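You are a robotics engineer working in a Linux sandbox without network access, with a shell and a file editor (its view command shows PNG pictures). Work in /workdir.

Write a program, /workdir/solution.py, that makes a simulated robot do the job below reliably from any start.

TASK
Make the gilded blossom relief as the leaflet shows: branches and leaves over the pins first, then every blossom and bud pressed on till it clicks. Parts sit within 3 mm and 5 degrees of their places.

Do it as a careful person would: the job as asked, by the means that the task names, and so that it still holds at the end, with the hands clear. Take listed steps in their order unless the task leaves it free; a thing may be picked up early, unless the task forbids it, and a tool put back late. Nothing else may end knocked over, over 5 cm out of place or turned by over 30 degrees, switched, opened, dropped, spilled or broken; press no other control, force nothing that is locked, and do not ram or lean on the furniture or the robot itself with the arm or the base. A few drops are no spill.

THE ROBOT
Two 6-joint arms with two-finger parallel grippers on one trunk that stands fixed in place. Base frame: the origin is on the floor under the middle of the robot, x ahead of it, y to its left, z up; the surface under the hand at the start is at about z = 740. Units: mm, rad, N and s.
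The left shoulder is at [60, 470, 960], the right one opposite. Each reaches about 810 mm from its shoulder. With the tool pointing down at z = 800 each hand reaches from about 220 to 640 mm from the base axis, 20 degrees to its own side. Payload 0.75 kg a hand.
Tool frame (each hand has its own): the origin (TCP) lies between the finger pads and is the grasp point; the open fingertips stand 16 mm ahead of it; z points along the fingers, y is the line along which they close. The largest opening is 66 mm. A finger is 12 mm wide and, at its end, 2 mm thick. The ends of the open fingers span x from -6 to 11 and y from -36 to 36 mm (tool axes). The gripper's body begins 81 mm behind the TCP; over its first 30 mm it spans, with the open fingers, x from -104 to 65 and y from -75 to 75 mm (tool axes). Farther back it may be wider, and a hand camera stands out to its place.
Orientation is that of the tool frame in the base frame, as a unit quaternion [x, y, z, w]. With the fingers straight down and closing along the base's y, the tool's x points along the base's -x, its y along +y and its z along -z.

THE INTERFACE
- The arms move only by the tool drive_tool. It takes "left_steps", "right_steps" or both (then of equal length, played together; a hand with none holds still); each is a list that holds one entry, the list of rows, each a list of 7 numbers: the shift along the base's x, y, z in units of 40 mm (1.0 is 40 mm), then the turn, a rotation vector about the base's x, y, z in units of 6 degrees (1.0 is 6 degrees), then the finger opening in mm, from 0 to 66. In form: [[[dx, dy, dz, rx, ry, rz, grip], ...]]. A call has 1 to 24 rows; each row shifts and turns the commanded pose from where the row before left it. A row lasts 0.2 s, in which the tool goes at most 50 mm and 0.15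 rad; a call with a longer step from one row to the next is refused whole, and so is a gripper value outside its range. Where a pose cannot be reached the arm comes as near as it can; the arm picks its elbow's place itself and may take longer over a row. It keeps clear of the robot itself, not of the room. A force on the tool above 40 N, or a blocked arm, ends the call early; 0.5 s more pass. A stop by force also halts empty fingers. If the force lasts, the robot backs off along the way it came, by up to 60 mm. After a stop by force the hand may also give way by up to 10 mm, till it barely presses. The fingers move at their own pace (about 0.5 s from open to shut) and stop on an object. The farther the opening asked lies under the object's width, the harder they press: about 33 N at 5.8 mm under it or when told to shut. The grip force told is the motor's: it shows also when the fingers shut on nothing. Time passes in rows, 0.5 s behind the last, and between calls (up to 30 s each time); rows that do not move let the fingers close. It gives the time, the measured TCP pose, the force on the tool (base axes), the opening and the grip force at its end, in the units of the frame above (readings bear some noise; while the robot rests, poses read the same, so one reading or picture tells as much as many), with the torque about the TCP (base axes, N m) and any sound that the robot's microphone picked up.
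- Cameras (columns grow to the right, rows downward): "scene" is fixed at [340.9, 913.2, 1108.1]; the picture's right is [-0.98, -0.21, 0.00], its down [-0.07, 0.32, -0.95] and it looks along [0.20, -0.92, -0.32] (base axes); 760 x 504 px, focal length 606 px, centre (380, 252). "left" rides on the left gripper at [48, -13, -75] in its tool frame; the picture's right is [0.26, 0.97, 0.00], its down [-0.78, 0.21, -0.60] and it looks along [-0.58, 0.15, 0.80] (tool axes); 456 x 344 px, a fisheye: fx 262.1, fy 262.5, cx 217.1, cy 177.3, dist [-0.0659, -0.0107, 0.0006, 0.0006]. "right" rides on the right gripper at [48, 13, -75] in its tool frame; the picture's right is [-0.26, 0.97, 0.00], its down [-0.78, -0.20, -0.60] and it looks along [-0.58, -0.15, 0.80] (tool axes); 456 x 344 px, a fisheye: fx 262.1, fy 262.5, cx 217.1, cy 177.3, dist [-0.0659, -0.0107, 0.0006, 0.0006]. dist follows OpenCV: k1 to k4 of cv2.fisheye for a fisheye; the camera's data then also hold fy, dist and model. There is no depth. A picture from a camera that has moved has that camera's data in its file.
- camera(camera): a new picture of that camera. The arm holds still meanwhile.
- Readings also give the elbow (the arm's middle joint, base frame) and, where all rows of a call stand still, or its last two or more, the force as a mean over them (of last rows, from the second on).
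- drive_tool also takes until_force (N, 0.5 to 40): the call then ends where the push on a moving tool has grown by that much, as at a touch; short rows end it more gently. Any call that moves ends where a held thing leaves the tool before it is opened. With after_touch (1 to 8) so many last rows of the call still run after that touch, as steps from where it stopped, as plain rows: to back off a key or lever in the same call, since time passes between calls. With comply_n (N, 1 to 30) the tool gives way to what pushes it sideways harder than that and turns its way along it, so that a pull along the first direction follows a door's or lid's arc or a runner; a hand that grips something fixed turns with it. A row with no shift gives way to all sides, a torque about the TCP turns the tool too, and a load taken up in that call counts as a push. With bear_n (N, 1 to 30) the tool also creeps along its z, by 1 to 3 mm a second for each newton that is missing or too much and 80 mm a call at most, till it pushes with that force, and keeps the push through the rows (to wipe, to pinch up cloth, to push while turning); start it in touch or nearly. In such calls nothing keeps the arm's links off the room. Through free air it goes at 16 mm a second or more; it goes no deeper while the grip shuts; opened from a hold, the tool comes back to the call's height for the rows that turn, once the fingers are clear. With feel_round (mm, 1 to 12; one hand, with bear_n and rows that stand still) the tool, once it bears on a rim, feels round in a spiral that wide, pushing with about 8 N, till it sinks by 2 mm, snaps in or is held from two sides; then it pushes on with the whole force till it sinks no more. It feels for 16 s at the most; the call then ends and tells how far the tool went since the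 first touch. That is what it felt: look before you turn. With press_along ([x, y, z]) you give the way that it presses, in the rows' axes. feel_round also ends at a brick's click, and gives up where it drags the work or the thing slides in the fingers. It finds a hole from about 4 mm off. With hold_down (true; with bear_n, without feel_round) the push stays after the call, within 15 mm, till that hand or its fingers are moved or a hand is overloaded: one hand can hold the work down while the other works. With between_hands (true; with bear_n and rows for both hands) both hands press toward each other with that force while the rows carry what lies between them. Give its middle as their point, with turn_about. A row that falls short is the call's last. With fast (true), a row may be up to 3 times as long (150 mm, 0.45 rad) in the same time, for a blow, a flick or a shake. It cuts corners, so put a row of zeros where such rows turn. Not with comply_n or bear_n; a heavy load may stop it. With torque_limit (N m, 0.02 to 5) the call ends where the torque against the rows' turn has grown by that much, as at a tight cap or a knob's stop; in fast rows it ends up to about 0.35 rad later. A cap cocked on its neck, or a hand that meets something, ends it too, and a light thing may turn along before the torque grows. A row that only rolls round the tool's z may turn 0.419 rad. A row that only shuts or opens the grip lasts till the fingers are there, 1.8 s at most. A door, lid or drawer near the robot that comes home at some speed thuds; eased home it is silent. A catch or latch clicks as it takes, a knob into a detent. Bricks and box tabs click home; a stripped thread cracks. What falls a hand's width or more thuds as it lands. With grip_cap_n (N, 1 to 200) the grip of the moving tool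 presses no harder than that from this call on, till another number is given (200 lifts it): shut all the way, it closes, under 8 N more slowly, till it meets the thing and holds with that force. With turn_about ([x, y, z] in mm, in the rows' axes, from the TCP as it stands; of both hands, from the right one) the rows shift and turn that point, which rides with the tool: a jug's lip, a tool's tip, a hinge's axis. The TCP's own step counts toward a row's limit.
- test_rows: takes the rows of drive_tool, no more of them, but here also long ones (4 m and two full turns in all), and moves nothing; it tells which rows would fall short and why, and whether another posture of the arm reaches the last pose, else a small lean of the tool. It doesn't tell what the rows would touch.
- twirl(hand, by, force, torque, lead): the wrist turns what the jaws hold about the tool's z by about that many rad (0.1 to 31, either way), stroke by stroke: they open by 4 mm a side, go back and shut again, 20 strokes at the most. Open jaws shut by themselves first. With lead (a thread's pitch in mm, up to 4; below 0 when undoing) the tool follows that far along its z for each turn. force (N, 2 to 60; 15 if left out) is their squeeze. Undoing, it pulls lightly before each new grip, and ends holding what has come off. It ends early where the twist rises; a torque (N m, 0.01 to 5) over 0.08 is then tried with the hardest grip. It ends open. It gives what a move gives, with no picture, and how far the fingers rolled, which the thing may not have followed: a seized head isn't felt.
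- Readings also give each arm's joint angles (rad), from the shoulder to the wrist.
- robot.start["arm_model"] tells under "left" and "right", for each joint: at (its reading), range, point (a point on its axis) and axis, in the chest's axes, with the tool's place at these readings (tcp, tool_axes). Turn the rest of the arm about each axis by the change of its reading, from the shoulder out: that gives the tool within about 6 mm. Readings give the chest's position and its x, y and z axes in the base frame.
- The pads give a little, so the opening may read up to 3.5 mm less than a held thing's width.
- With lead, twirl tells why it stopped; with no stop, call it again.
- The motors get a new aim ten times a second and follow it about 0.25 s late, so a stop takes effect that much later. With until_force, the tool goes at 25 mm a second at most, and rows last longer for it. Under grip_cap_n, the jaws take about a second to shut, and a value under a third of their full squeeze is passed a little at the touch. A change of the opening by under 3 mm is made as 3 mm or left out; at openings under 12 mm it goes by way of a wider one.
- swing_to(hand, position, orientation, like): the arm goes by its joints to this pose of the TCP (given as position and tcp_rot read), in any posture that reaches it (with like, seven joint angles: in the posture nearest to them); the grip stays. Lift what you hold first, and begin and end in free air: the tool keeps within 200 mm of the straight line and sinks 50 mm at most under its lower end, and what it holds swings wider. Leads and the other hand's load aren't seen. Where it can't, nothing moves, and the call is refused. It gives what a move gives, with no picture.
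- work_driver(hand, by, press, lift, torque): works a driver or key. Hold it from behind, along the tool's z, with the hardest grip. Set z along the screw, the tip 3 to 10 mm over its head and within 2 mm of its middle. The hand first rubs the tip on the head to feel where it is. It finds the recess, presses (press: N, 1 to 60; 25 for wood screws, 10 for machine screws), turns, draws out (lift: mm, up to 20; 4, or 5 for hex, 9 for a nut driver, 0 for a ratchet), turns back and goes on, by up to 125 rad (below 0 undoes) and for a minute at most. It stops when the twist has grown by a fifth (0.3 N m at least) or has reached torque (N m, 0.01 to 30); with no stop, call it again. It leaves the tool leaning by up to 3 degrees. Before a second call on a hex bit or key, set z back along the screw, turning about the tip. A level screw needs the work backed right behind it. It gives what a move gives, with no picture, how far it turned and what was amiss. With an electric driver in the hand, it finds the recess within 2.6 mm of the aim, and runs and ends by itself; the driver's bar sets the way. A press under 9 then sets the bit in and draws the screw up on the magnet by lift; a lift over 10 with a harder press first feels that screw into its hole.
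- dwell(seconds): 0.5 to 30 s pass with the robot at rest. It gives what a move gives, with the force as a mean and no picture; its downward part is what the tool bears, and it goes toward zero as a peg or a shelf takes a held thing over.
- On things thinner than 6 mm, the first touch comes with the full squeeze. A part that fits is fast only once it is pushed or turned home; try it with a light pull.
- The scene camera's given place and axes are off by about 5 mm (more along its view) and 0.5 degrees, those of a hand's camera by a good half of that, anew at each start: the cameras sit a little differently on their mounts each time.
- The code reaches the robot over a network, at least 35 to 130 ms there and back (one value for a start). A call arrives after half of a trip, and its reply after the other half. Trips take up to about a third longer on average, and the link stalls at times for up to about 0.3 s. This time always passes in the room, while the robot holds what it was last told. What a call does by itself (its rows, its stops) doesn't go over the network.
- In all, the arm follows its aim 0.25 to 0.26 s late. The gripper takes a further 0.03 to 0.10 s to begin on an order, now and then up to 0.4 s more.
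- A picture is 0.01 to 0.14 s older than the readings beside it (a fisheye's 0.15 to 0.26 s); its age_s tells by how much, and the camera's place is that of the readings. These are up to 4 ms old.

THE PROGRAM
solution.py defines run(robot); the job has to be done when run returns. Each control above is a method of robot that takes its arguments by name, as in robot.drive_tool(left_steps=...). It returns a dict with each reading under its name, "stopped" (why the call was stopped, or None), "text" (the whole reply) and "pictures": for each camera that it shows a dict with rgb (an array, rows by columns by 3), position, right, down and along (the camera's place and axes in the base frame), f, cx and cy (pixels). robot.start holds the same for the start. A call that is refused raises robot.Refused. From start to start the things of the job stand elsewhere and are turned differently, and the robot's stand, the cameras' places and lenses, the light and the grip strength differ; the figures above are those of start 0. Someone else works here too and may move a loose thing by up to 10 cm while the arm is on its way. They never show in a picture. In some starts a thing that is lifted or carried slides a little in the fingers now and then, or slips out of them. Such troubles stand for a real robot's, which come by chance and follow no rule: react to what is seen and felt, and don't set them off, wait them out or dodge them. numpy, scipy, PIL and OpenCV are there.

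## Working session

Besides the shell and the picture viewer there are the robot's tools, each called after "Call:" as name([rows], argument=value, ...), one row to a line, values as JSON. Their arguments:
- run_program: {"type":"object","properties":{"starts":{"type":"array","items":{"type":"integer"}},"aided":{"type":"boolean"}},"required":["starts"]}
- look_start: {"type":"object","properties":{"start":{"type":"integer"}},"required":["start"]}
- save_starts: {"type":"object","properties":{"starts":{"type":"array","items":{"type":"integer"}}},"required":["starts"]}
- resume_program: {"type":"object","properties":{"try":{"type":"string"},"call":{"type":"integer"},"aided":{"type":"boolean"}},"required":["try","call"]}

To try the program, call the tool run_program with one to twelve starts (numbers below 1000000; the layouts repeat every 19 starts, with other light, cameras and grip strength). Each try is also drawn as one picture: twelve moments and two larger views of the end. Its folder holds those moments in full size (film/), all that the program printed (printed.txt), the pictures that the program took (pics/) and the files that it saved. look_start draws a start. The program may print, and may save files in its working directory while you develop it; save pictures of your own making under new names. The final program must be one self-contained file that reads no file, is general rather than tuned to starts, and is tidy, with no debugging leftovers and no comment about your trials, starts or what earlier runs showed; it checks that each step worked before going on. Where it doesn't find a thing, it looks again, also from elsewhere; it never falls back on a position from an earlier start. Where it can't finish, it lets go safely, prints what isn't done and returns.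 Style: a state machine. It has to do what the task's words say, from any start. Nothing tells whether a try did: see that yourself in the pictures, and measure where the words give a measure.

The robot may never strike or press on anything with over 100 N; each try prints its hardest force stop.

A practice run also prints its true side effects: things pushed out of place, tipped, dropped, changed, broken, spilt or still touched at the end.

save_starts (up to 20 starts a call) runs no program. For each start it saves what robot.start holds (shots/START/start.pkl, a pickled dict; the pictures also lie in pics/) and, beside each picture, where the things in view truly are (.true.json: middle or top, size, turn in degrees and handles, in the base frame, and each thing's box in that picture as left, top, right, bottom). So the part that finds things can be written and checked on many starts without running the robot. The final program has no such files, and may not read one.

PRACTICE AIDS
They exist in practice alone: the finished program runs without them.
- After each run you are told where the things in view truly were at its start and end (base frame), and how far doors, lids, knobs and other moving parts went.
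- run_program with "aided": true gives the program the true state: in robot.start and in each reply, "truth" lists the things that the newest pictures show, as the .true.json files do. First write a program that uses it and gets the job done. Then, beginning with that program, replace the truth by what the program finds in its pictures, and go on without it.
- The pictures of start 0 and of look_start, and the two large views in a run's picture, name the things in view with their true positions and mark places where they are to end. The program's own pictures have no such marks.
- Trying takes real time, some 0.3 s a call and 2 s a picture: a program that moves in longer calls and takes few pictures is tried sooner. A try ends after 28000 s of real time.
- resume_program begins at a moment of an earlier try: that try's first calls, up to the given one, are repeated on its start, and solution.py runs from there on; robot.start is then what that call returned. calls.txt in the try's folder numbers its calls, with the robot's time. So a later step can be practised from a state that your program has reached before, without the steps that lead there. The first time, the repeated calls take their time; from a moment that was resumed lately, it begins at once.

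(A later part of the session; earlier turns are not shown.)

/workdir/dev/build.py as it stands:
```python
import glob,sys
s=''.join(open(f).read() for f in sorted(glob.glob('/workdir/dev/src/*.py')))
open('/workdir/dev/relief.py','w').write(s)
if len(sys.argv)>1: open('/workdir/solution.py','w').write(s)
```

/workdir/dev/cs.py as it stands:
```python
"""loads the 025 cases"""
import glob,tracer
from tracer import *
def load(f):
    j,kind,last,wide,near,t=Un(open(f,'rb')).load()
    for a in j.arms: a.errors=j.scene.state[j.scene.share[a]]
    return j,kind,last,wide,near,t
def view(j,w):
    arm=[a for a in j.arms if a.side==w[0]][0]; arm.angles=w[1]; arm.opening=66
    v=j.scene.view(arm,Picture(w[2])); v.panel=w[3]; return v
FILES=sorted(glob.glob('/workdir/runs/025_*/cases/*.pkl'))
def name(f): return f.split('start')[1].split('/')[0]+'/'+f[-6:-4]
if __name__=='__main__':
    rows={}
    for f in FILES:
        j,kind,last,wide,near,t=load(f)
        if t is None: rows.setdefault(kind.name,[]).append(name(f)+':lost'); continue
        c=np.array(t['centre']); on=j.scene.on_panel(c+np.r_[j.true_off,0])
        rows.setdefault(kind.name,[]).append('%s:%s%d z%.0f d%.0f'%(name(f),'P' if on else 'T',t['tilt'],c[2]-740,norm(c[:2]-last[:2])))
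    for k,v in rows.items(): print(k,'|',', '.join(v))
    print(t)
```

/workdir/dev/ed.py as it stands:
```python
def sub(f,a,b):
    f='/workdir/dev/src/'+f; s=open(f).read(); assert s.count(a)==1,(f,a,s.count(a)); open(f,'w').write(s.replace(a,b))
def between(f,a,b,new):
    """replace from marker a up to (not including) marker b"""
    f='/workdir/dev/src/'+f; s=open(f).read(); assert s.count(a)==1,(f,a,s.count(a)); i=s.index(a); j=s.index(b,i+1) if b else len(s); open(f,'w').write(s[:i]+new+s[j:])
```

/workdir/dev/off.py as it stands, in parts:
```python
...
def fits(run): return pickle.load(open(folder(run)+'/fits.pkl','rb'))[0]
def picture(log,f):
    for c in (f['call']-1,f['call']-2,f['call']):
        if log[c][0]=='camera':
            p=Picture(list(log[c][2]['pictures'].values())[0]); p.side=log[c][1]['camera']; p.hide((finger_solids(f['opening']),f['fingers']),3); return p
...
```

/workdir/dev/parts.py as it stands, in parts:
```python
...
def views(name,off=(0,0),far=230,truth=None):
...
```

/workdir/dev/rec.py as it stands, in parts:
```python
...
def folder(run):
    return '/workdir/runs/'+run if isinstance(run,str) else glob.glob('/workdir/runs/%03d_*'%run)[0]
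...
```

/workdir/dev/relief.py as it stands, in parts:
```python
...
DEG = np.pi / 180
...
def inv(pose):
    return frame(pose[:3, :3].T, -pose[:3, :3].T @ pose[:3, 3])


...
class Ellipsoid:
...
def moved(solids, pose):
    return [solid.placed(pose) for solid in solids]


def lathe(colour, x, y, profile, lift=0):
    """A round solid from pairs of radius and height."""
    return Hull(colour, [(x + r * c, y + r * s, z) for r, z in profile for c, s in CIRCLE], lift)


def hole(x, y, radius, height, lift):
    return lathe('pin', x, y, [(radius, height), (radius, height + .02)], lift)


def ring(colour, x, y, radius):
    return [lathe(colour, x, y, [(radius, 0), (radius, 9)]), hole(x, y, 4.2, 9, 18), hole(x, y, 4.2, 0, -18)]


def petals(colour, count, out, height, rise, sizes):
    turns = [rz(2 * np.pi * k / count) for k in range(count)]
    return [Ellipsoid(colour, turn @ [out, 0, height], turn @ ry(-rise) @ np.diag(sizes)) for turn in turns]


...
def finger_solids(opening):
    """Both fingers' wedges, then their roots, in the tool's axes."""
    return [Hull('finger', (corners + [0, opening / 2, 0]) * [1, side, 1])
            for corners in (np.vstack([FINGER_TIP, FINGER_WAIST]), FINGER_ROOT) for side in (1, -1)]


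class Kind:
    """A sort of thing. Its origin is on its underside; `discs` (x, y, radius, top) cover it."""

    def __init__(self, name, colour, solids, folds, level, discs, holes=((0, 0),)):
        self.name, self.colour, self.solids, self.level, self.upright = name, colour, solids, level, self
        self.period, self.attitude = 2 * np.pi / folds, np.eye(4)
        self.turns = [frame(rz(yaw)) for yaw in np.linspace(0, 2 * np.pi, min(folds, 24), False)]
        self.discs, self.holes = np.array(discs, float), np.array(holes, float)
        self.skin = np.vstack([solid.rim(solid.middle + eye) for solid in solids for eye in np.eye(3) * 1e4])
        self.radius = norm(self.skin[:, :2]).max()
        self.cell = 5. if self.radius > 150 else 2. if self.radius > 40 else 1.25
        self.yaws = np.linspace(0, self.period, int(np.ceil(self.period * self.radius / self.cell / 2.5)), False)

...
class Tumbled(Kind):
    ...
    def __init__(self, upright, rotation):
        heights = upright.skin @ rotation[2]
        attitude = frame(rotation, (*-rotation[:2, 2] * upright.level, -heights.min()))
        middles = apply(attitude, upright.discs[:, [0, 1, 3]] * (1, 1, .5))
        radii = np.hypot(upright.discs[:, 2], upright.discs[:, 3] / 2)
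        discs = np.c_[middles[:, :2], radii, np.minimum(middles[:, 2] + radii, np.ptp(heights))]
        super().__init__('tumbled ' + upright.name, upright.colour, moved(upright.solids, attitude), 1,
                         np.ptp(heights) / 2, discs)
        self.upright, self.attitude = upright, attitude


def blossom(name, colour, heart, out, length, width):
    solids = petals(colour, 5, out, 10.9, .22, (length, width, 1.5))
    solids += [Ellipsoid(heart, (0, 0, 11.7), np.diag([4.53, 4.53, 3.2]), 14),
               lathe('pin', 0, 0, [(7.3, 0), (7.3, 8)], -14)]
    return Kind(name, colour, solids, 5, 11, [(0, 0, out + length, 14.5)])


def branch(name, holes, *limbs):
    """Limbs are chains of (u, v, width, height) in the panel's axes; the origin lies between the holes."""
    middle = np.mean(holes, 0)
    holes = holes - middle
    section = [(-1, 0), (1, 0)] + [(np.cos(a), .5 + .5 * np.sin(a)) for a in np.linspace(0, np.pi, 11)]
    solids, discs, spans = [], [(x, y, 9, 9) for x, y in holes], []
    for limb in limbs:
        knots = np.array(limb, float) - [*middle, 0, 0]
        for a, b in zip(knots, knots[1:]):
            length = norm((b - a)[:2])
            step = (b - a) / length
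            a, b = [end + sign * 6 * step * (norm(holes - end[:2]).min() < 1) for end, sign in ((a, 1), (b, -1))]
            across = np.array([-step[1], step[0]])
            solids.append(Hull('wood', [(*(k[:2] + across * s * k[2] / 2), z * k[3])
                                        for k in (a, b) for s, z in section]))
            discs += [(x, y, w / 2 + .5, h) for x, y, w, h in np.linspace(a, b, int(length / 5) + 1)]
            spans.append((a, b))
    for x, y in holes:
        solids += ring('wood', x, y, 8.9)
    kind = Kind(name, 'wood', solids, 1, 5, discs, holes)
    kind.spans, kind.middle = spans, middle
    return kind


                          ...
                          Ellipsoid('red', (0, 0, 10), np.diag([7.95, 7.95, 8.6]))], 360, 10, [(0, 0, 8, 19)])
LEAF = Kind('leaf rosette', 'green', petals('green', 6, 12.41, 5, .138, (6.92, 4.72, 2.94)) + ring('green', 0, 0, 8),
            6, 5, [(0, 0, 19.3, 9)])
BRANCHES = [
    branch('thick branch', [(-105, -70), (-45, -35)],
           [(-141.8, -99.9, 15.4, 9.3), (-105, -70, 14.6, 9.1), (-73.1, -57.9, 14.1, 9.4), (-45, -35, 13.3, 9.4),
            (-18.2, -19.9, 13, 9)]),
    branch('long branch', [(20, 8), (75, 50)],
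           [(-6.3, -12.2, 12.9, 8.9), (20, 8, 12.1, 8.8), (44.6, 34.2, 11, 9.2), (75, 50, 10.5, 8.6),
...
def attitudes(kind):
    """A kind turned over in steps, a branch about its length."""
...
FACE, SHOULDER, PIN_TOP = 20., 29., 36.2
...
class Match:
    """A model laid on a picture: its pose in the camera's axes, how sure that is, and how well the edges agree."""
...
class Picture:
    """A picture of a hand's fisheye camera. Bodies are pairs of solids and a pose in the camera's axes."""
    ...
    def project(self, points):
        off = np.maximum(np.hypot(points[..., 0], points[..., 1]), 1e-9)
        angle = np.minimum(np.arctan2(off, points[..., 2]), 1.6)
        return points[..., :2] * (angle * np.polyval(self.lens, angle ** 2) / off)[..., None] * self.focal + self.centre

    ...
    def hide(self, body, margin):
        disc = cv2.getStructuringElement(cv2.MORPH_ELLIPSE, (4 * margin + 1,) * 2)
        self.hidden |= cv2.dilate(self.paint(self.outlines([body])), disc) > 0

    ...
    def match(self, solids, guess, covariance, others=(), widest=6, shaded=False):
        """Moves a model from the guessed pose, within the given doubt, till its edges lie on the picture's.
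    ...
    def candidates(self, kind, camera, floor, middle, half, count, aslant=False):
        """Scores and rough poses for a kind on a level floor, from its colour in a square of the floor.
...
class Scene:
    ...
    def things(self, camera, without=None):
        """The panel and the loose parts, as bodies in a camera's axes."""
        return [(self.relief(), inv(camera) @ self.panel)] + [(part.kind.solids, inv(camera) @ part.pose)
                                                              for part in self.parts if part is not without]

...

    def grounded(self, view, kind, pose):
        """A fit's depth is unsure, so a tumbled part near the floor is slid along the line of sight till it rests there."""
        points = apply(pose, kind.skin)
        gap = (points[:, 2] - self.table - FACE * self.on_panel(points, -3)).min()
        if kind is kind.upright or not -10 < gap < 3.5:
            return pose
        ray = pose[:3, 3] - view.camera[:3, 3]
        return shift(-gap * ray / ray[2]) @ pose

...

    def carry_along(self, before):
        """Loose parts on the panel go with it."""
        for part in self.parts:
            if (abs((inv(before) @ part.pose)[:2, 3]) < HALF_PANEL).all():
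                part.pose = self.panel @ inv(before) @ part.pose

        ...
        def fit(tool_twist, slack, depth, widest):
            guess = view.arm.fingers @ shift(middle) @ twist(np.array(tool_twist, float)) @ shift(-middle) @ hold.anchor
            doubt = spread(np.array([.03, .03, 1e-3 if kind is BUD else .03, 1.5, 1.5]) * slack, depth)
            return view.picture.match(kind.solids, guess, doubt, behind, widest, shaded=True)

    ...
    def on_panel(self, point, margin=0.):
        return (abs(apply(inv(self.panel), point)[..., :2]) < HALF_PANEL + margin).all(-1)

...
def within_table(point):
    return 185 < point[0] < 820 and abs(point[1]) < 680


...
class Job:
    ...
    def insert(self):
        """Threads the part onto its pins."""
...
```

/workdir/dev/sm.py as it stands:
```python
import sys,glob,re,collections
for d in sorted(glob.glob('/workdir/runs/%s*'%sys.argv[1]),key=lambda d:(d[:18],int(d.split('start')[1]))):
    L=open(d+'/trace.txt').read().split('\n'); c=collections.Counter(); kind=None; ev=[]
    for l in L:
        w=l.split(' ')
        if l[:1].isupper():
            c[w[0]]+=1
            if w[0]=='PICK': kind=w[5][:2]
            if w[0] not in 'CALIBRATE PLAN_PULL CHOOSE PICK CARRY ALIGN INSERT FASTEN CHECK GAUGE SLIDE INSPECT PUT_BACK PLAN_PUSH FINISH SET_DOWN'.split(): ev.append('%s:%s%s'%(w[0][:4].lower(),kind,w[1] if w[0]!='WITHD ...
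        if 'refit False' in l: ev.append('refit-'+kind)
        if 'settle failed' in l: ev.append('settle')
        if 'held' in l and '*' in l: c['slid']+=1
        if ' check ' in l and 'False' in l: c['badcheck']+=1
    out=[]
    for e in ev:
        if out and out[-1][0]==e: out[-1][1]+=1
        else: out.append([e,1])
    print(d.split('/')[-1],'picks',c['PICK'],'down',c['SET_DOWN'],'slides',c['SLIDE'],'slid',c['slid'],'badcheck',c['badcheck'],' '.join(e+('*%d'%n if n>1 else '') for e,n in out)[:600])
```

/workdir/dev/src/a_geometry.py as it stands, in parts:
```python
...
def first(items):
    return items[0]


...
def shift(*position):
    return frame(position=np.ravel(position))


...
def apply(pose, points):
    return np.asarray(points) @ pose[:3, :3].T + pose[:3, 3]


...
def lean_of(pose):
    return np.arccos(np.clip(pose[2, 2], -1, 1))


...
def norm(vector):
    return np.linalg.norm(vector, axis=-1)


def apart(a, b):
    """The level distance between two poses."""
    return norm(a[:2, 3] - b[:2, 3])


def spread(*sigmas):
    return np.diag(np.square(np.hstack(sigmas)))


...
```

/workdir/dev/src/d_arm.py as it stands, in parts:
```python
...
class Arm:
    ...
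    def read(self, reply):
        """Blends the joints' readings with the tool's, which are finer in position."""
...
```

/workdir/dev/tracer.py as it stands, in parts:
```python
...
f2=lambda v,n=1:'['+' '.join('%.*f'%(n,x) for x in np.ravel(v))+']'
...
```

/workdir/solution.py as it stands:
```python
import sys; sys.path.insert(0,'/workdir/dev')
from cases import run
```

View /workdir/dev/a.png

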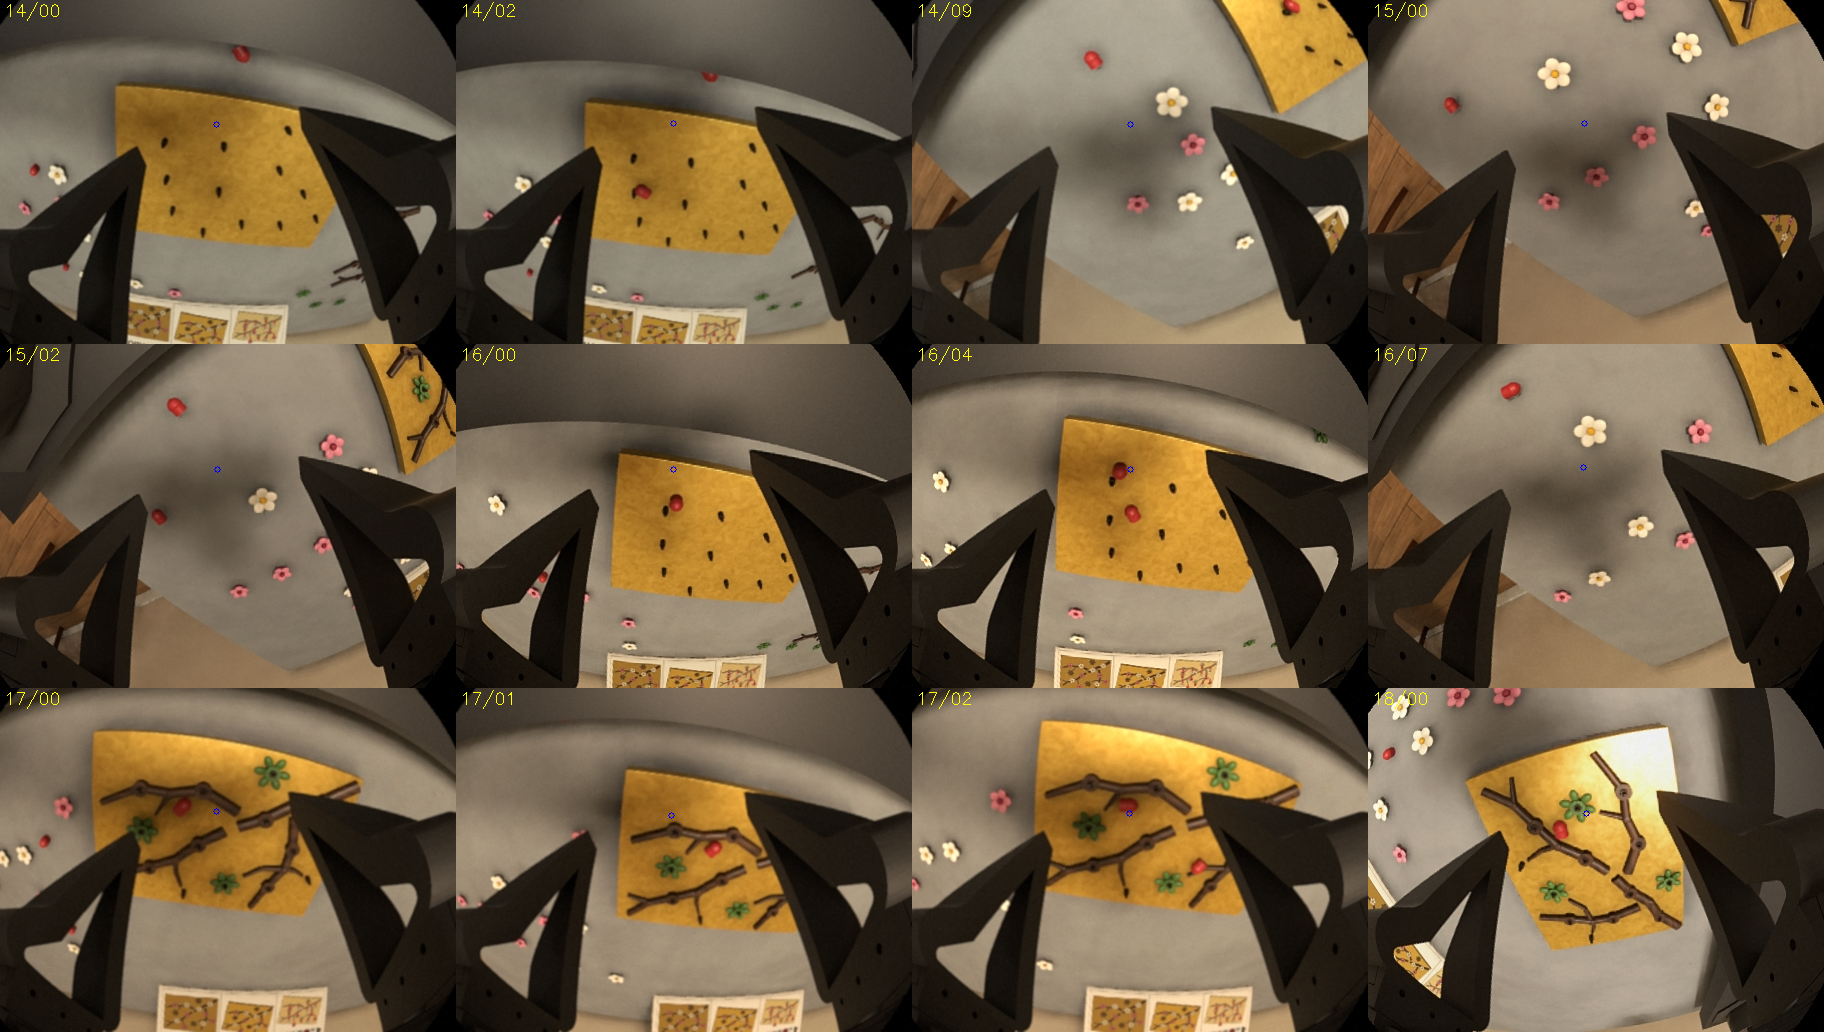

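```bash
cd /workdir/runs; for d in 02[1235]_*; do n=$(grep -c "^RECOVER" $d/trace.txt); [ $n -gt 0 ] && { echo $d $n; grep -B6 -A12 "^RECOVER" $d/trace.txt | grep -E "^(PICK|RECOVER|CARRY|ALIGN|INSERT)|ADDED|left the" | cut -c1-170; }; done; cd ../dev; python3 sm.py 023
```

```text
022_start3 1
PICK #181 t237 sb1 left thick branch [480 257 739] tilt 0 -> thick branch at (-75, -52)
CARRY #192 t253 sb1
   #193 drive_tool stopped in row 3 (left hand): the held thing left the tool; the commanded pose is now the measured one []
RECOVER #193 t255 sb1
PICK #196 t258 sb2 left long branch [633 328 739] tilt 25 -> long branch at (48, 29)
CARRY #205 t269 sb2
ALIGN #207 t275 sb2
023_start2 1
PICK #276 t347 sb0 left bent branch [500 304 739] tilt 18 -> bent branch at (58, -52)
CARRY #286 t360 sb0
   #287 drive_tool stopped in row 3 (left hand): the held thing left the tool; the commanded pose is now the measured one []
RECOVER #287 t362 sb0
023_start9 1
CARRY #464 t535 sb0
ALIGN #466 t540 sb0
   #469 drive_tool stopped in row 13 (left hand): the held thing left the tool; the commanded pose is now the measured one []
RECOVER #469 t545 sb1
PICK #472 t548 sb2 left leaf rosette [518 288 740] tilt 18 -> leaf rosette at (-20, 60)
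CARRY #497 t575 sb2
ALIGN #499 t579 sb2
023_start0 picks 27 down 4 slides 5 slid 4 badcheck 9 refit-lo refit-fo refit-be with:pi*7 with:bu
023_start1 picks 28 down 7 slides 6 slid 11 badcheck 8 sear:None#51 refit-le with:pi*7 with:bu
023_start2 picks 7 down 3 slides 5 slid 0 badcheck 0 reco:be#287 sear:be#293 sear:be#369 sear:be#446
023_start4 picks 25 down 5 slides 4 slid 18 badcheck 8 sear:None#50 with:wh with:pi*5 with:bu*2
023_start5 picks 27 down 7 slides 4 slid 6 badcheck 11 with:wh*6 with:pi*7 settle with:bu
023_start6 picks 25 down 5 slides 5 slid 12 badcheck 8 sear:None#50 with:wh*5 settle with:pi*11 with:bu*3 pres:bu#1457
023_start7 picks 26 down 6 slides 4 slid 14 badcheck 8 sear:None#51 with:wh*2 with:pi*6 with:bu*2
023_start9 picks 36 down 12 slides 4 slid 23 badcheck 1 sear:None#51 refit-le reco:le#469 with:wh*3 with:pi*4 with:bu refit-bu with:bu refit-bu*4
023_start10 picks 26 down 6 slides 5 slid 12 badcheck 10 sear:None#51 with:lo refit-le with:wh with:pi*6
023_start11 picks 18 down 5 slides 0 slid 3 badcheck 0 sear:None#50 settle*11
023_start12 picks 20 down 8 slides 6 slid 7 badcheck 3 sear:None#50 with:pi*11
023_start13 picks 27 down 6 slides 5 slid 9 badcheck 9 sear:None#50 refit-le with:pi*4
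```

```bash
cd /workdir/dev; cat > /tmp/a.py <<'E'
import sys; sys.path.insert(0,'/workdir/dev')
from cs import *
ims=[]
for n in sys.argv[1:]:
    f=[f for f in FILES if name(f)==n][0]
    j,kind,last,wide,near,t=load(f)
    for w in near:
        v=view(j,w); u=v.picture.project(apply(inv(v.camera),np.array(t['centre'])+np.r_[j.true_off,0])).astype(int)
        im=cv2.copyMakeBorder(w[2]['rgb'][...,::-1],50,50,50,50,0)[u[1]+10:u[1]+90,u[0]+10:u[0]+90]; im=cv2.resize(im,None,fx=2.5,fy=2.5,interpolation=cv2.INTER_CUBIC)
        cv2.putText(im,name(f)+' %d'%t['tilt'],(4,16),0,.55,(0,255,255),1); ims.append(im)
cv2.imwrite('a.png',np.vstack([np.hstack(ims[k:k+8]) for k in range(0,len(ims),8)]))
E
python3 /tmp/a.py 14/13 15/03 15/04 15/05 21/04 21/11 23/12 27/07 14/11 14/12 15/12 17/03 21/06 21/10 27/04 23/03
```

```text
(no output)
```

View /workdir/dev/a.png

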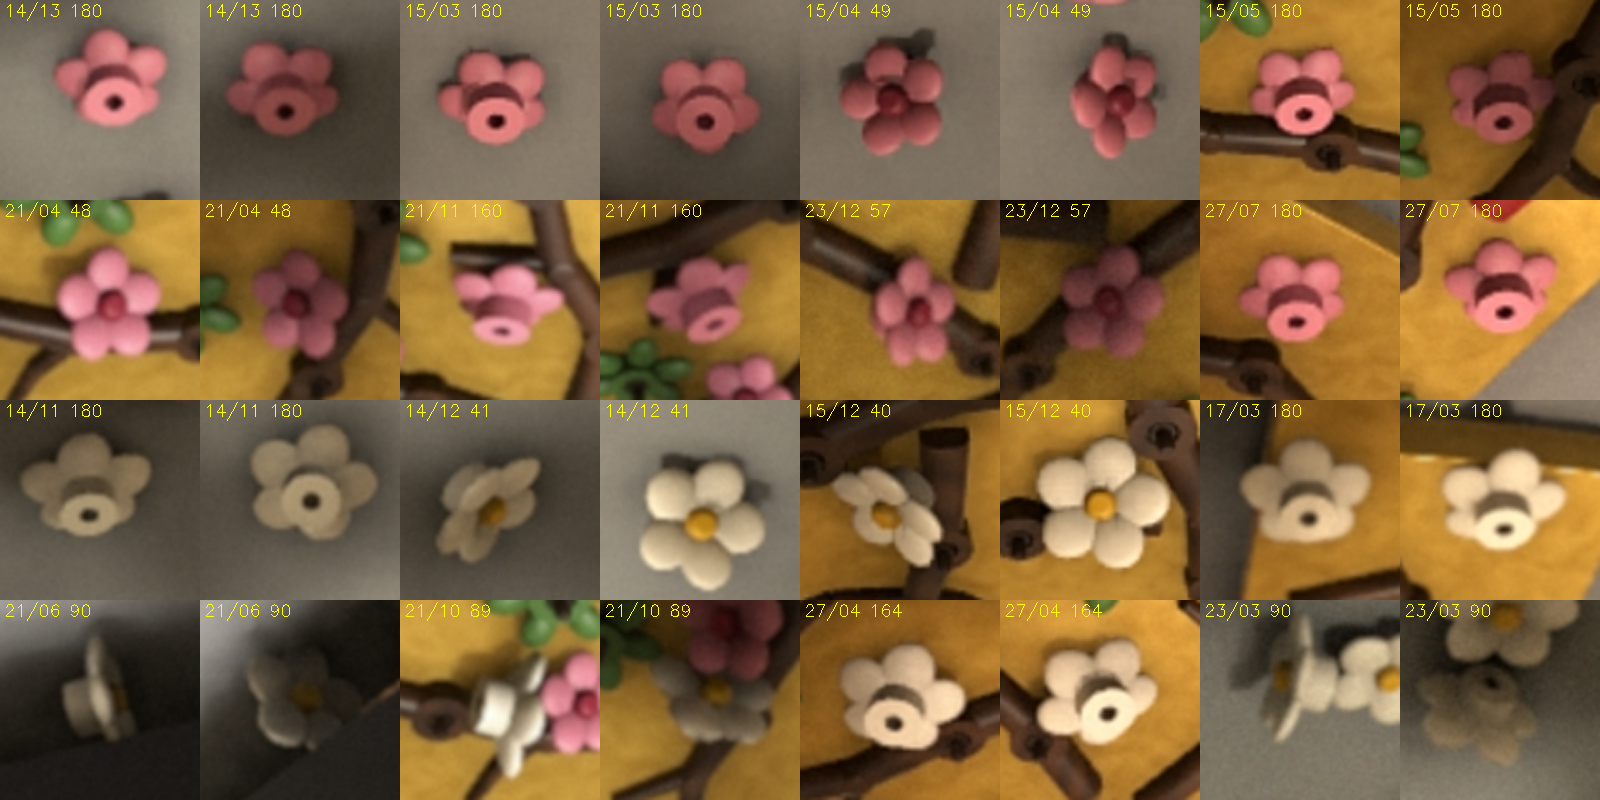

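```bash
cd /workdir/dev; cat > /tmp/a.py <<'E'
import sys; sys.path.insert(0,'/workdir/dev')
from cs import *
def leaf(h,r=8,hr=4.2,ph=5):
    return petals('green', 6, 12.41, ph, .138, (6.92, 4.72, 2.94))+[lathe('green',0,0,[(r,0),(r,h)]),hole(0,0,hr,h,18),hole(0,0,hr,0,-18)]
data=[]
for run in ['025_start15','025_start18','025_start19','025_start21','025_start28']:
    import rec
    L=rec.load(run); F=pickle.load(open(folder(run)+'/fits.pkl','rb'))[0]
    for x in F:
        if x['kind']=='leaf rosette' and x['what'] in('check',) and x['good']:
            c=x['call']; 
            while not L[c][2].get('pictures'): c-=1
            p=Picture(list(L[c][2]['pictures'].values())[0]); p.hide((finger_solids(x['opening']),x['fingers']),3); data.append((p,x['pose'],x['panel']))
print(len(data))
for h,r,hr in [(9,8,4.2),(8.5,8,4.2),(8,8,4.2),(7.5,8,4.2),(8,8,3.9),(8,8,4.5),(8,7.6,4.2),(8,8.4,4.2)]:
    ms=[p.match(leaf(h,r,hr),P,spread(.03,.03,.05,1,1,2),[(PANEL.solids,pan)]) for p,P,pan in data]
    print(h,r,hr,'%.3f'%np.mean([m.score for m in ms]),f2(np.mean([[(inv(pan)@m.pose)[2,3],lean_of(inv(pan)@m.pose)/DEG] for m,(p,P,pan) in zip(ms,data)],0),2))
E
python3 /tmp/a.py;  python3 - <<'E'
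import json,glob
f=glob.glob('/workdir/shots/0/*')+glob.glob('/workdir/pics/*true.json')[:2]; print(f[:6])
E
cat > /tmp/b.py <<'E'
import sys; sys.path.insert(0,'/workdir/dev')
from cs import *
for n in ['14/04','14/01','14/13','14/12']:
    f=[f for f in FILES if name(f)==n][0]
    j,kind,last,wide,near,t=load(f); print(t)
E
python3 /tmp/b.py
```

```text
22
9 8 4.2 0.899 [19.68 0.85]
8.5 8 4.2 0.907 [19.86 0.87]
8 8 4.2 0.903 [19.99 0.97]
7.5 8 4.2 0.874 [19.98 0.98]
8 8 3.9 0.885 [19.76 0.93]
8 8 4.5 0.895 [20.07 0.94]
8 7.6 4.2 0.897 [19.99 0.95]
8 8.4 4.2 0.912 [19.97 0.95]
['/workdir/shots/0/start.pkl', '/workdir/shots/0/pics']
{'name': 'leaf rosette', 'centre': [355.0, 515.0, 744.0], 'size': [37.0, 37.0, 8.0], 'yaw': 50.0, 'tilt': 0, 'foot_top_z': [740.0, 748.0]}
{'name': 'long branch', 'centre': [398.0, 442.0, 744.0], 'size': [145.0, 112.0, 9.0], 'yaw': 114.0, 'tilt': 180, 'foot_top_z': [740.0, 749.0]}
{'name': 'pink blossom', 'centre': [432.0, -447.0, 747.0], 'size': [29.0, 29.0, 14.0], 'yaw': 5.0, 'tilt': 180, 'foot_top_z': [740.0, 754.0]}
{'name': 'white blossom', 'centre': [314.0, -544.0, 750.0], 'size': [33.0, 34.0, 14.0], 'yaw': -163.0, 'tilt': 41, 'foot_top_z': [730.0, 769.0]}
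```

```bash
cd /workdir/dev; cat ed.py; cat > /tmp/e.py <<'E'
import sys; sys.path.insert(0,'/workdir/dev')
from ed import *
sub('b_shapes','''def ring(colour, x, y, radius):
    return [lathe(colour, x, y, [(radius, 0), (radius, 9)]), hole(x, y, 4.2, 9, 18), hole(x, y, 4.2, 0, -18)]''',
'''def ring(colour, x, y, radius, height):
    return [lathe(colour, x, y, [(radius, 0), (radius, height)]), hole(x, y, 4.2, height, 18), hole(x, y, 4.2, 0, -18)]''')
sub('b_shapes',"ring('wood', x, y, 8.9)","ring('wood', x, y, 8.9, 9)")
sub('b_shapes','''LEAF = Kind('leaf rosette', 'green', petals('green', 6, 12.41, 5, .138, (6.92, 4.72, 2.94)) + ring('green', 0, 0, 8),
            6, 5, [(0, 0, 19.3, 9)])''','''LEAF = Kind('leaf rosette', 'green',
            petals('green', 6, 12.41, 5, .138, (6.92, 4.72, 2.94)) + ring('green', 0, 0, 8.4, 8.2), 6, 5, [(0, 0, 19.3, 8.2)])''')
sub('b_shapes','''        self.period, self.attitude = 2 * np.pi / folds, np.eye(4)
''','''        self.period, self.attitude, self.bared = 2 * np.pi / folds, np.eye(4), solids
''')
sub('b_shapes','''    """A sort of thing. Its origin is on its underside; `discs` (x, y, radius, top) cover it."""''',
'''    """A sort of thing. Its origin is on its underside; `discs` (x, y, radius, top) cover it.

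    `bared` is how it looks when light falls on its underside."""''')
sub('b_shapes',"moved(upright.solids, attitude), 1,","moved(upright.bared, attitude), 1,")
between('b_shapes',"    solids = petals(colour, 5, out","def branch(",'''    crown = petals(colour, 5, out, 10.9, .22, (length, width, 1.5))
    crown.append(Ellipsoid(heart, (0, 0, 11.7), np.diag([4.53, 4.53, 3.2]), 14))
    socket = [(7.3, 0), (7.3, 8)]
    kind = Kind(name, colour, crown + [lathe('pin', 0, 0, socket, -14)], 5, 11, [(0, 0, out + length, 14.5)])
    kind.bared = crown + [lathe(colour, 0, 0, socket, -14), hole(0, 0, 2.4, 0, -40)]
    return kind


''')
between('e_scene',"    def grounded(self","    def carry_along",'''    def guess_fallen(self, view, kind, middle, half):
        """Rough poses for a part that may lie any way up, on the table or the panel, the likeliest first."""
        picture, camera, guesses = view.picture, view.camera, []
        for solids, pose in self.things(camera):
            picture.hide(([solid for solid in solids if solid.colour == kind.colour], pose), 1)
        for lying, raised in product(attitudes(kind), (False, True)):
            if self.on_panel(np.r_[middle[:2], 0], half * (1 if raised else -1)) == raised:
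                found = picture.candidates(lying, camera, self.table + raised * (FACE + 3), middle, half, 4, True)
                guesses += [(-score, lying, pose) for score, pose in found if norm(pose[:2, 3] - middle[:2]) < 1.2 * half
                            and self.on_panel(pose[:3, 3], 15 if raised else -15) == raised and within_table(pose[:3, 3])]
        return [guess[1:] for guess in sorted(guesses, key=first)]

    def find_fallen(self, views, kind, middle, half):
        """Matches in the base frame for a fallen part, each fitted to the views in turn; the best come first."""
        others, centre, matches = {view: self.things(view.camera) for view in views}, shift(0, 0, kind.level), []
        for order in views, views[::-1]:
            for lying, pose in self.guess_fallen(order[0], kind, middle, half)[:16]:
                solids, pose = moved(lying.solids, inv(lying.attitude @ centre)), pose @ lying.attitude @ centre
                doubt, fits = spread([.15 if kind in BRANCHES else .3] * 3, [5] * 3), {}
                for view in order + order[:-1]:
                    fits[view] = view.picture.match(solids, inv(view.camera) @ pose, doubt, others[view], 4 if fits else 10)
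                    pose, doubt = view.camera @ fits[view].pose, fits[view].covariance + spread([.01] * 3, [.7] * 3)
                matches.append(Match(pose @ inv(centre), doubt, *np.sum([(fit.agreeing, fit.visible) for fit in fits.values()], 0)))
                matches[-1].fits = [fits[view] for view in views]
        return sorted(matches, key=lambda match: -match.merit)

    def gap_below(self, kind, pose):
        points = apply(pose, kind.skin)
        return (points[:, 2] - self.table - FACE * self.on_panel(points, -3)).min()

''')
E
python3 /tmp/e.py; python3 build.py
cat > id1.py <<'E'
from cs import *
from multiprocessing import Pool
def one(f):
    j,kind,last,wide,near,t=load(f)
    if t is None or t['centre'][2]<700: return None
    at=np.array(t['centre'])+np.r_[j.true_off,0]; s=j.scene; t0=time.time()
    s.parts=[p for p in s.parts if not (p.kind.upright is kind and norm(p.pose[:2,3]-at[:2])<25)]
    ms=s.find_fallen([view(j,w) for w in near],kind,at,25)
    def d(m): return '%.2f/%d (%s) lean %3.0f gap %4.1f'%(m.score,m.agreeing,' '.join('%.2f'%x.score for x in m.fits),lean_of(m.pose)/DEG,s.gap_below(kind,m.pose))
    if not ms: return name(f)+' none'
    rival=[m for m in ms if norm((m.pose[:3,2]-ms[0].pose[:3,2]))>.35 or apart(m.pose,ms[0].pose)>10][:1]
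    bad=abs(lean_of(ms[0].pose)/DEG-t['tilt'])>8
    return '%s %s %s%3d %s | %s %s %.0fs'%(name(f),kind.name[:2],'P' if s.on_panel(at) else 'T',t['tilt'],d(ms[0]),d(rival[0]) if rival else '','BAD'*int(bad),time.time()-t0)
if __name__=='__main__':
    fs=[f for f in FILES if len(sys.argv)<2 or name(f) in sys.argv[1:]]
    with Pool(2) as p:
        for r in p.imap(one,fs):
            if r: print(r,flush=True)
E
OMP_NUM_THREADS=1 timeout 570 python3 id1.py > /tmp/id1.txt; cat /tmp/id1.txt
```

```text
def sub(f,a,b):
    f='/workdir/dev/src/'+f; s=open(f).read(); assert s.count(a)==1,(f,a,s.count(a)); open(f,'w').write(s.replace(a,b))
def between(f,a,b,new):
    """replace from marker a up to (not including) marker b"""
    f='/workdir/dev/src/'+f; s=open(f).read(); assert s.count(a)==1,(f,a,s.count(a)); i=s.index(a); j=s.index(b,i+1) if b else len(s); open(f,'w').write(s[:i]+new+s[j:])Traceback (most recent call last):
  File "/tmp/e.py", line 3, in <module>
    sub('b_shapes','''def ring(colour, x, y, radius):
    ~~~^^^^^^^^^^^^^^^^^^^^^^^^^^^^^^^^^^^^^^^^^^^^^^
        return [lathe(colour, x, y, [(radius, 0), (radius, 9)]), hole(x, y, 4.2, 9, 18), hole(x, y, 4.2, 0, -18)]''',
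        ^^^^^^^^^^^^^^^^^^^^^^^^^^^^^^^^^^^^^^^^^^^^^^^^^^^^^^^^^^^^^^^^^^^^^^^^^^^^^^^^^^^^^^^^^^^^^^^^^^^^^^^^^^^^^
    '''def ring(colour, x, y, radius, height):
    ^^^^^^^^^^^^^^^^^^^^^^^^^^^^^^^^^^^^^^^^^^
        return [lathe(colour, x, y, [(radius, 0), (radius, height)]), hole(x, y, 4.2, height, 18), hole(x, y, 4.2, 0, -18)]''')
        ^^^^^^^^^^^^^^^^^^^^^^^^^^^^^^^^^^^^^^^^^^^^^^^^^^^^^^^^^^^^^^^^^^^^^^^^^^^^^^^^^^^^^^^^^^^^^^^^^^^^^^^^^^^^^^^^^^^^^^^
  File "/workdir/dev/ed.py", line 2, in sub
    f='/workdir/dev/src/'+f; s=open(f).read(); assert s.count(a)==1,(f,a,s.count(a)); open(f,'w').write(s.replace(a,b))
                               ~~~~^^^
FileNotFoundError: [Errno 2] No such file or directory: '/workdir/dev/src/b_shapes'
multiprocessing.pool.RemoteTraceback: 
"""
Traceback (most recent call last):
  File "/workdir/dev/id1.py", line 8, in one
    ms=s.find_fallen([view(j,w) for w in near],kind,at,25)
  File "/workdir/dev/relief.py", line 879, in find_fallen
    picture, camera, guesses = view.picture, view.camera, []
                               ^^^^^^^^^^^^
AttributeError: 'list' object has no attribute 'picture'
"""

The above exception was the direct cause of the following exception:

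Traceback (most recent call last):
  File "/workdir/dev/id1.py", line 17, in <module>
    for r in p.imap(one,fs):
             ~~~~~~^^^^^^^^
AttributeError: 'list' object has no attribute 'picture'
```

```bash
cd /workdir/dev; cat > ed.py <<'E'
def path(f): return '/workdir/dev/src/'+f+('' if f.endswith('.py') else '.py')
def sub(f,a,b):
    f=path(f); s=open(f).read(); assert s.count(a)==1,(f,a,s.count(a)); open(f,'w').write(s.replace(a,b))
def between(f,a,b,new):
    """replace from marker a up to (not including) marker b"""
    f=path(f); s=open(f).read(); assert s.count(a)==1,(f,a,s.count(a)); i=s.index(a); j=s.index(b,i+1) if b else len(s); open(f,'w').write(s[:i]+new+s[j:])
E
cp -r src src_025; python3 /tmp/e.py && python3 build.py && OMP_NUM_THREADS=1 timeout 570 python3 id1.py > /tmp/id1.txt; cat /tmp/id1.txt
```

```text
14/01 lo T180 0.90/692 (0.90 0.89) lean 179 gap -1.9 | 0.33/245 (0.48 0.14) lean 118 gap -20.4  10s
14/03 fo T  0 0.95/731 (0.97 0.92) lean   0 gap -1.7 | 0.26/197 (0.32 0.20) lean 179 gap -1.7  5s
14/04 le T  0 0.97/285 (0.95 0.95) lean   1 gap -1.4 | 0.80/237 (0.80 0.78) lean 179 gap  0.6  4s
14/05 be T  5 0.67/392 (0.58 0.75) lean   5 gap -1.5 | 0.33/180 (0.48 0.20) lean 156 gap -16.1  2s
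14/06 th T  8 0.76/423 (0.84 0.66) lean   8 gap -1.4 | 0.41/223 (0.67 0.10) lean  29 gap  0.3  5s
14/07 le T  0 0.94/269 (0.91 0.94) lean   2 gap -1.7 | 0.75/217 (0.73 0.74) lean 179 gap  1.1  3s
14/08 le T  0 0.95/255 (0.93 0.95) lean   1 gap -1.3 | 0.68/183 (0.66 0.67) lean 179 gap  2.0  3s
14/11 wh T180 0.96/217 (0.95 0.95) lean 179 gap -1.1 | 0.67/169 (0.58 0.74) lean   2 gap -9.9  3s
14/12 wh T 41 0.96/235 (0.97 0.93) lean  41 gap -0.3 | 0.58/131 (0.38 0.74) lean 148 gap  3.5  2s
14/13 pi T180 0.92/190 (0.88 0.93) lean 177 gap -0.5 | 0.65/147 (0.66 0.62) lean   1 gap -8.7  3s
15/03 pi T180 0.94/193 (0.91 0.93) lean 179 gap -0.7 | 0.67/143 (0.63 0.69) lean   0 gap -9.0  4s
15/04 pi T 49 0.88/197 (0.84 0.88) lean  49 gap -0.0 | 0.58/117 (0.76 0.36) lean 128 gap  0.2  3s
15/05 pi P180 0.82/139 (0.86 0.74) lean 175 gap -1.2 | 0.49/102 (0.50 0.46) lean   5 gap -8.6  4s
15/06 wh T180 0.96/213 (0.94 0.95) lean 179 gap -0.7 | 0.67/164 (0.60 0.71) lean   1 gap -9.7  3s
15/07 wh T  0 0.98/243 (0.97 0.95) lean   1 gap -0.7 | 0.70/162 (0.72 0.66) lean 179 gap  8.4  4s
15/08 wh P  0 0.96/225 (0.95 0.93) lean   1 gap -1.3 | 0.45/111 (0.74 0.13) lean  88 gap -8.2  4s
15/10 wh T 41 0.98/240 (0.96 0.96) lean  40 gap -2.9 | 0.67/150 (0.85 0.43) lean 140 gap -0.6  2s
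15/12 wh P 40 0.93/207 (0.92 0.91) lean  40 gap -0.6 | 0.62/132 (0.31 0.86) lean 124 gap -2.7  3s
16/01 th P180 0.85/473 (0.73 0.95) lean 178 gap -0.4 | 0.55/304 (0.40 0.68) lean 147 gap -5.0  7s
16/02 le T  0 0.86/237 (0.87 0.83) lean   0 gap -0.7 | 0.72/196 (0.71 0.71) lean 179 gap  1.1  2s
16/03 lo T173 0.66/504 (0.72 0.61) lean 173 gap -3.3 | 0.28/192 (0.26 0.29) lean   4 gap  1.0  9s
16/05 fo T177 0.73/520 (0.75 0.69) lean 180 gap -1.5 | 0.22/142 (0.23 0.21) lean   9 gap -6.7  6s
16/06 none
16/08 none
16/09 none
16/11 none
16/12 none
16/13 none
17/03 wh P180 0.92/199 (0.90 0.91) lean 179 gap -1.4 | 0.58/133 (0.63 0.51) lean   2 gap -10.0  4s
17/04 wh T180 0.97/228 (0.96 0.94) lean 180 gap -1.0 | 0.63/151 (0.61 0.64) lean   1 gap -9.2  3s
17/05 wh T  0 0.95/230 (0.96 0.90) lean   1 gap -0.9 | 0.54/126 (0.71 0.32) lean 178 gap  6.2  4s
17/06 wh T 41 0.91/248 (0.89 0.91) lean  42 gap -0.9 | 0.69/159 (0.54 0.80) lean 136 gap  0.2  3s
17/07 wh T 41 0.91/224 (0.89 0.89) lean  40 gap -3.6 | 0.55/135 (0.78 0.30) lean  77 gap -4.0  3s
17/08 pi T  0 0.87/200 (0.94 0.75) lean   0 gap  0.2 | 0.57/114 (0.63 0.49) lean 178 gap  8.1  3s
17/09 pi T180 0.85/173 (0.85 0.81) lean 177 gap -0.6 | 0.58/128 (0.50 0.65) lean   1 gap -8.1  4s
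17/12 pi T  0 0.78/175 (0.80 0.74) lean   0 gap -0.8 | 0.57/119 (0.58 0.54) lean 175 gap  7.0  4s
18/03 wh P 41 0.97/230 (0.95 0.97) lean  41 gap -0.2 | 0.57/122 (0.23 0.85) lean 136 gap -0.6  4s
18/04 pi P  0 0.93/206 (0.90 0.93) lean   1 gap -1.4 | 0.45/85 (0.47 0.42) lean 177 gap  7.4  5s
18/05 pi T  0 0.84/188 (0.78 0.88) lean   1 gap -2.0 | 0.57/119 (0.61 0.51) lean 175 gap  4.7  4s
18/07 wh T180 0.96/218 (0.94 0.96) lean 179 gap -2.1 | 0.64/156 (0.64 0.62) lean   0 gap -11.0  4s
18/08 wh T 41 0.95/206 (0.93 0.93) lean  40 gap -1.1 | 0.54/102 (0.33 0.78) lean  64 gap -2.6  5s
18/09 wh T180 0.95/208 (0.96 0.92) lean 179 gap -1.5 | 0.63/151 (0.66 0.57) lean   3 gap -9.7  5s
18/11 wh T180 0.96/208 (0.94 0.95) lean 179 gap -2.8 | 0.59/138 (0.57 0.59) lean   1 gap -10.6  3s
18/12 pi P180 0.67/115 (0.74 0.57) lean 176 gap -1.3 | 0.36/63 (0.25 0.43) lean 114 gap -6.8  5s
21/04 pi P 48 0.93/210 (0.94 0.89) lean  48 gap -0.9 | 0.68/134 (0.73 0.61) lean 134 gap  1.7  5s
21/05 wh T180 0.92/198 (0.88 0.93) lean 179 gap -0.6 | 0.58/149 (0.56 0.59) lean   1 gap -9.3  4s
21/06 wh T 90 0.22/41 (0.18 0.26) lean 120 gap -2.7 | 0.16/33 (0.11 0.21) lean 114 gap -1.1 BAD 1s
21/08 wh P180 0.86/184 (0.86 0.81) lean 179 gap -1.5 | 0.58/135 (0.60 0.54) lean   1 gap -9.4  6s
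21/09 wh P180 0.92/194 (0.92 0.88) lean 179 gap -1.5 | 0.56/129 (0.55 0.55) lean   2 gap -9.8  5s
21/10 wh P 89 0.37/57 (0.70 0.07) lean  90 gap -4.0 | 0.26/47 (0.33 0.18) lean 122 gap -0.7  4s
21/11 pi P160 0.67/114 (0.62 0.69) lean 161 gap  2.1 | 0.43/73 (0.64 0.17) lean 104 gap -5.9  5s
21/12 pi P160 0.45/74 (0.62 0.21) lean 105 gap -6.1 | 0.42/65 (0.12 0.76) lean 162 gap -2.7 BAD 5s
23/03 wh T 90 0.93/228 (0.85 0.96) lean   0 gap -4.8 | 0.65/146 (0.58 0.69) lean 178 gap  4.9 BAD 3s
23/04 pi T  0 0.81/184 (0.85 0.74) lean   1 gap -3.7 | 0.44/88 (0.51 0.35) lean 177 gap  4.7  3s
23/05 pi T 48 0.88/195 (0.85 0.88) lean  49 gap -1.8 | 0.66/152 (0.40 0.88) lean  22 gap -1.4  4s
23/06 wh P180 0.83/170 (0.90 0.73) lean 179 gap -1.6 | 0.57/129 (0.54 0.57) lean   2 gap -9.0  4s
23/08 wh T180 0.96/225 (0.93 0.97) lean 179 gap -1.8 | 0.70/174 (0.68 0.70) lean   1 gap -10.9  4s
23/10 wh T180 0.96/209 (0.92 0.97) lean 179 gap -1.6 | 0.67/166 (0.59 0.73) lean   1 gap -10.8  2s
23/12 pi P 57 0.89/189 (0.85 0.90) lean  58 gap  3.9 | 0.59/114 (0.46 0.68) lean 121 gap  4.1  4s
27/03 wh T 43 0.90/193 (0.88 0.88) lean  43 gap -1.3 | 0.41/80 (0.62 0.17) lean 100 gap -24.0  5s
27/04 wh P164 0.93/191 (0.92 0.90) lean 166 gap  1.4 | 0.62/141 (0.65 0.57) lean  13 gap -6.7  4s
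27/06 wh P  2 0.94/163 (0.93 0.90) lean   2 gap -0.3 | 0.44/65 (0.47 0.39) lean 176 gap  7.8  4s
27/07 pi P180 0.82/156 (0.90 0.71) lean 176 gap -1.8 | 0.61/133 (0.57 0.62) lean   3 gap -8.7  4s
27/08 pi T180 0.93/180 (0.91 0.91) lean 178 gap -0.9 | 0.66/141 (0.64 0.64) lean   2 gap -9.6  3s
27/10 wh T180 0.95/203 (0.94 0.93) lean 179 gap -0.8 | 0.60/146 (0.61 0.58) lean   1 gap -9.9  4s
27/11 pi T  0 0.88/206 (0.85 0.87) lean   0 gap -2.0 | 0.57/113 (0.52 0.60) lean 179 gap  6.8  3s
```

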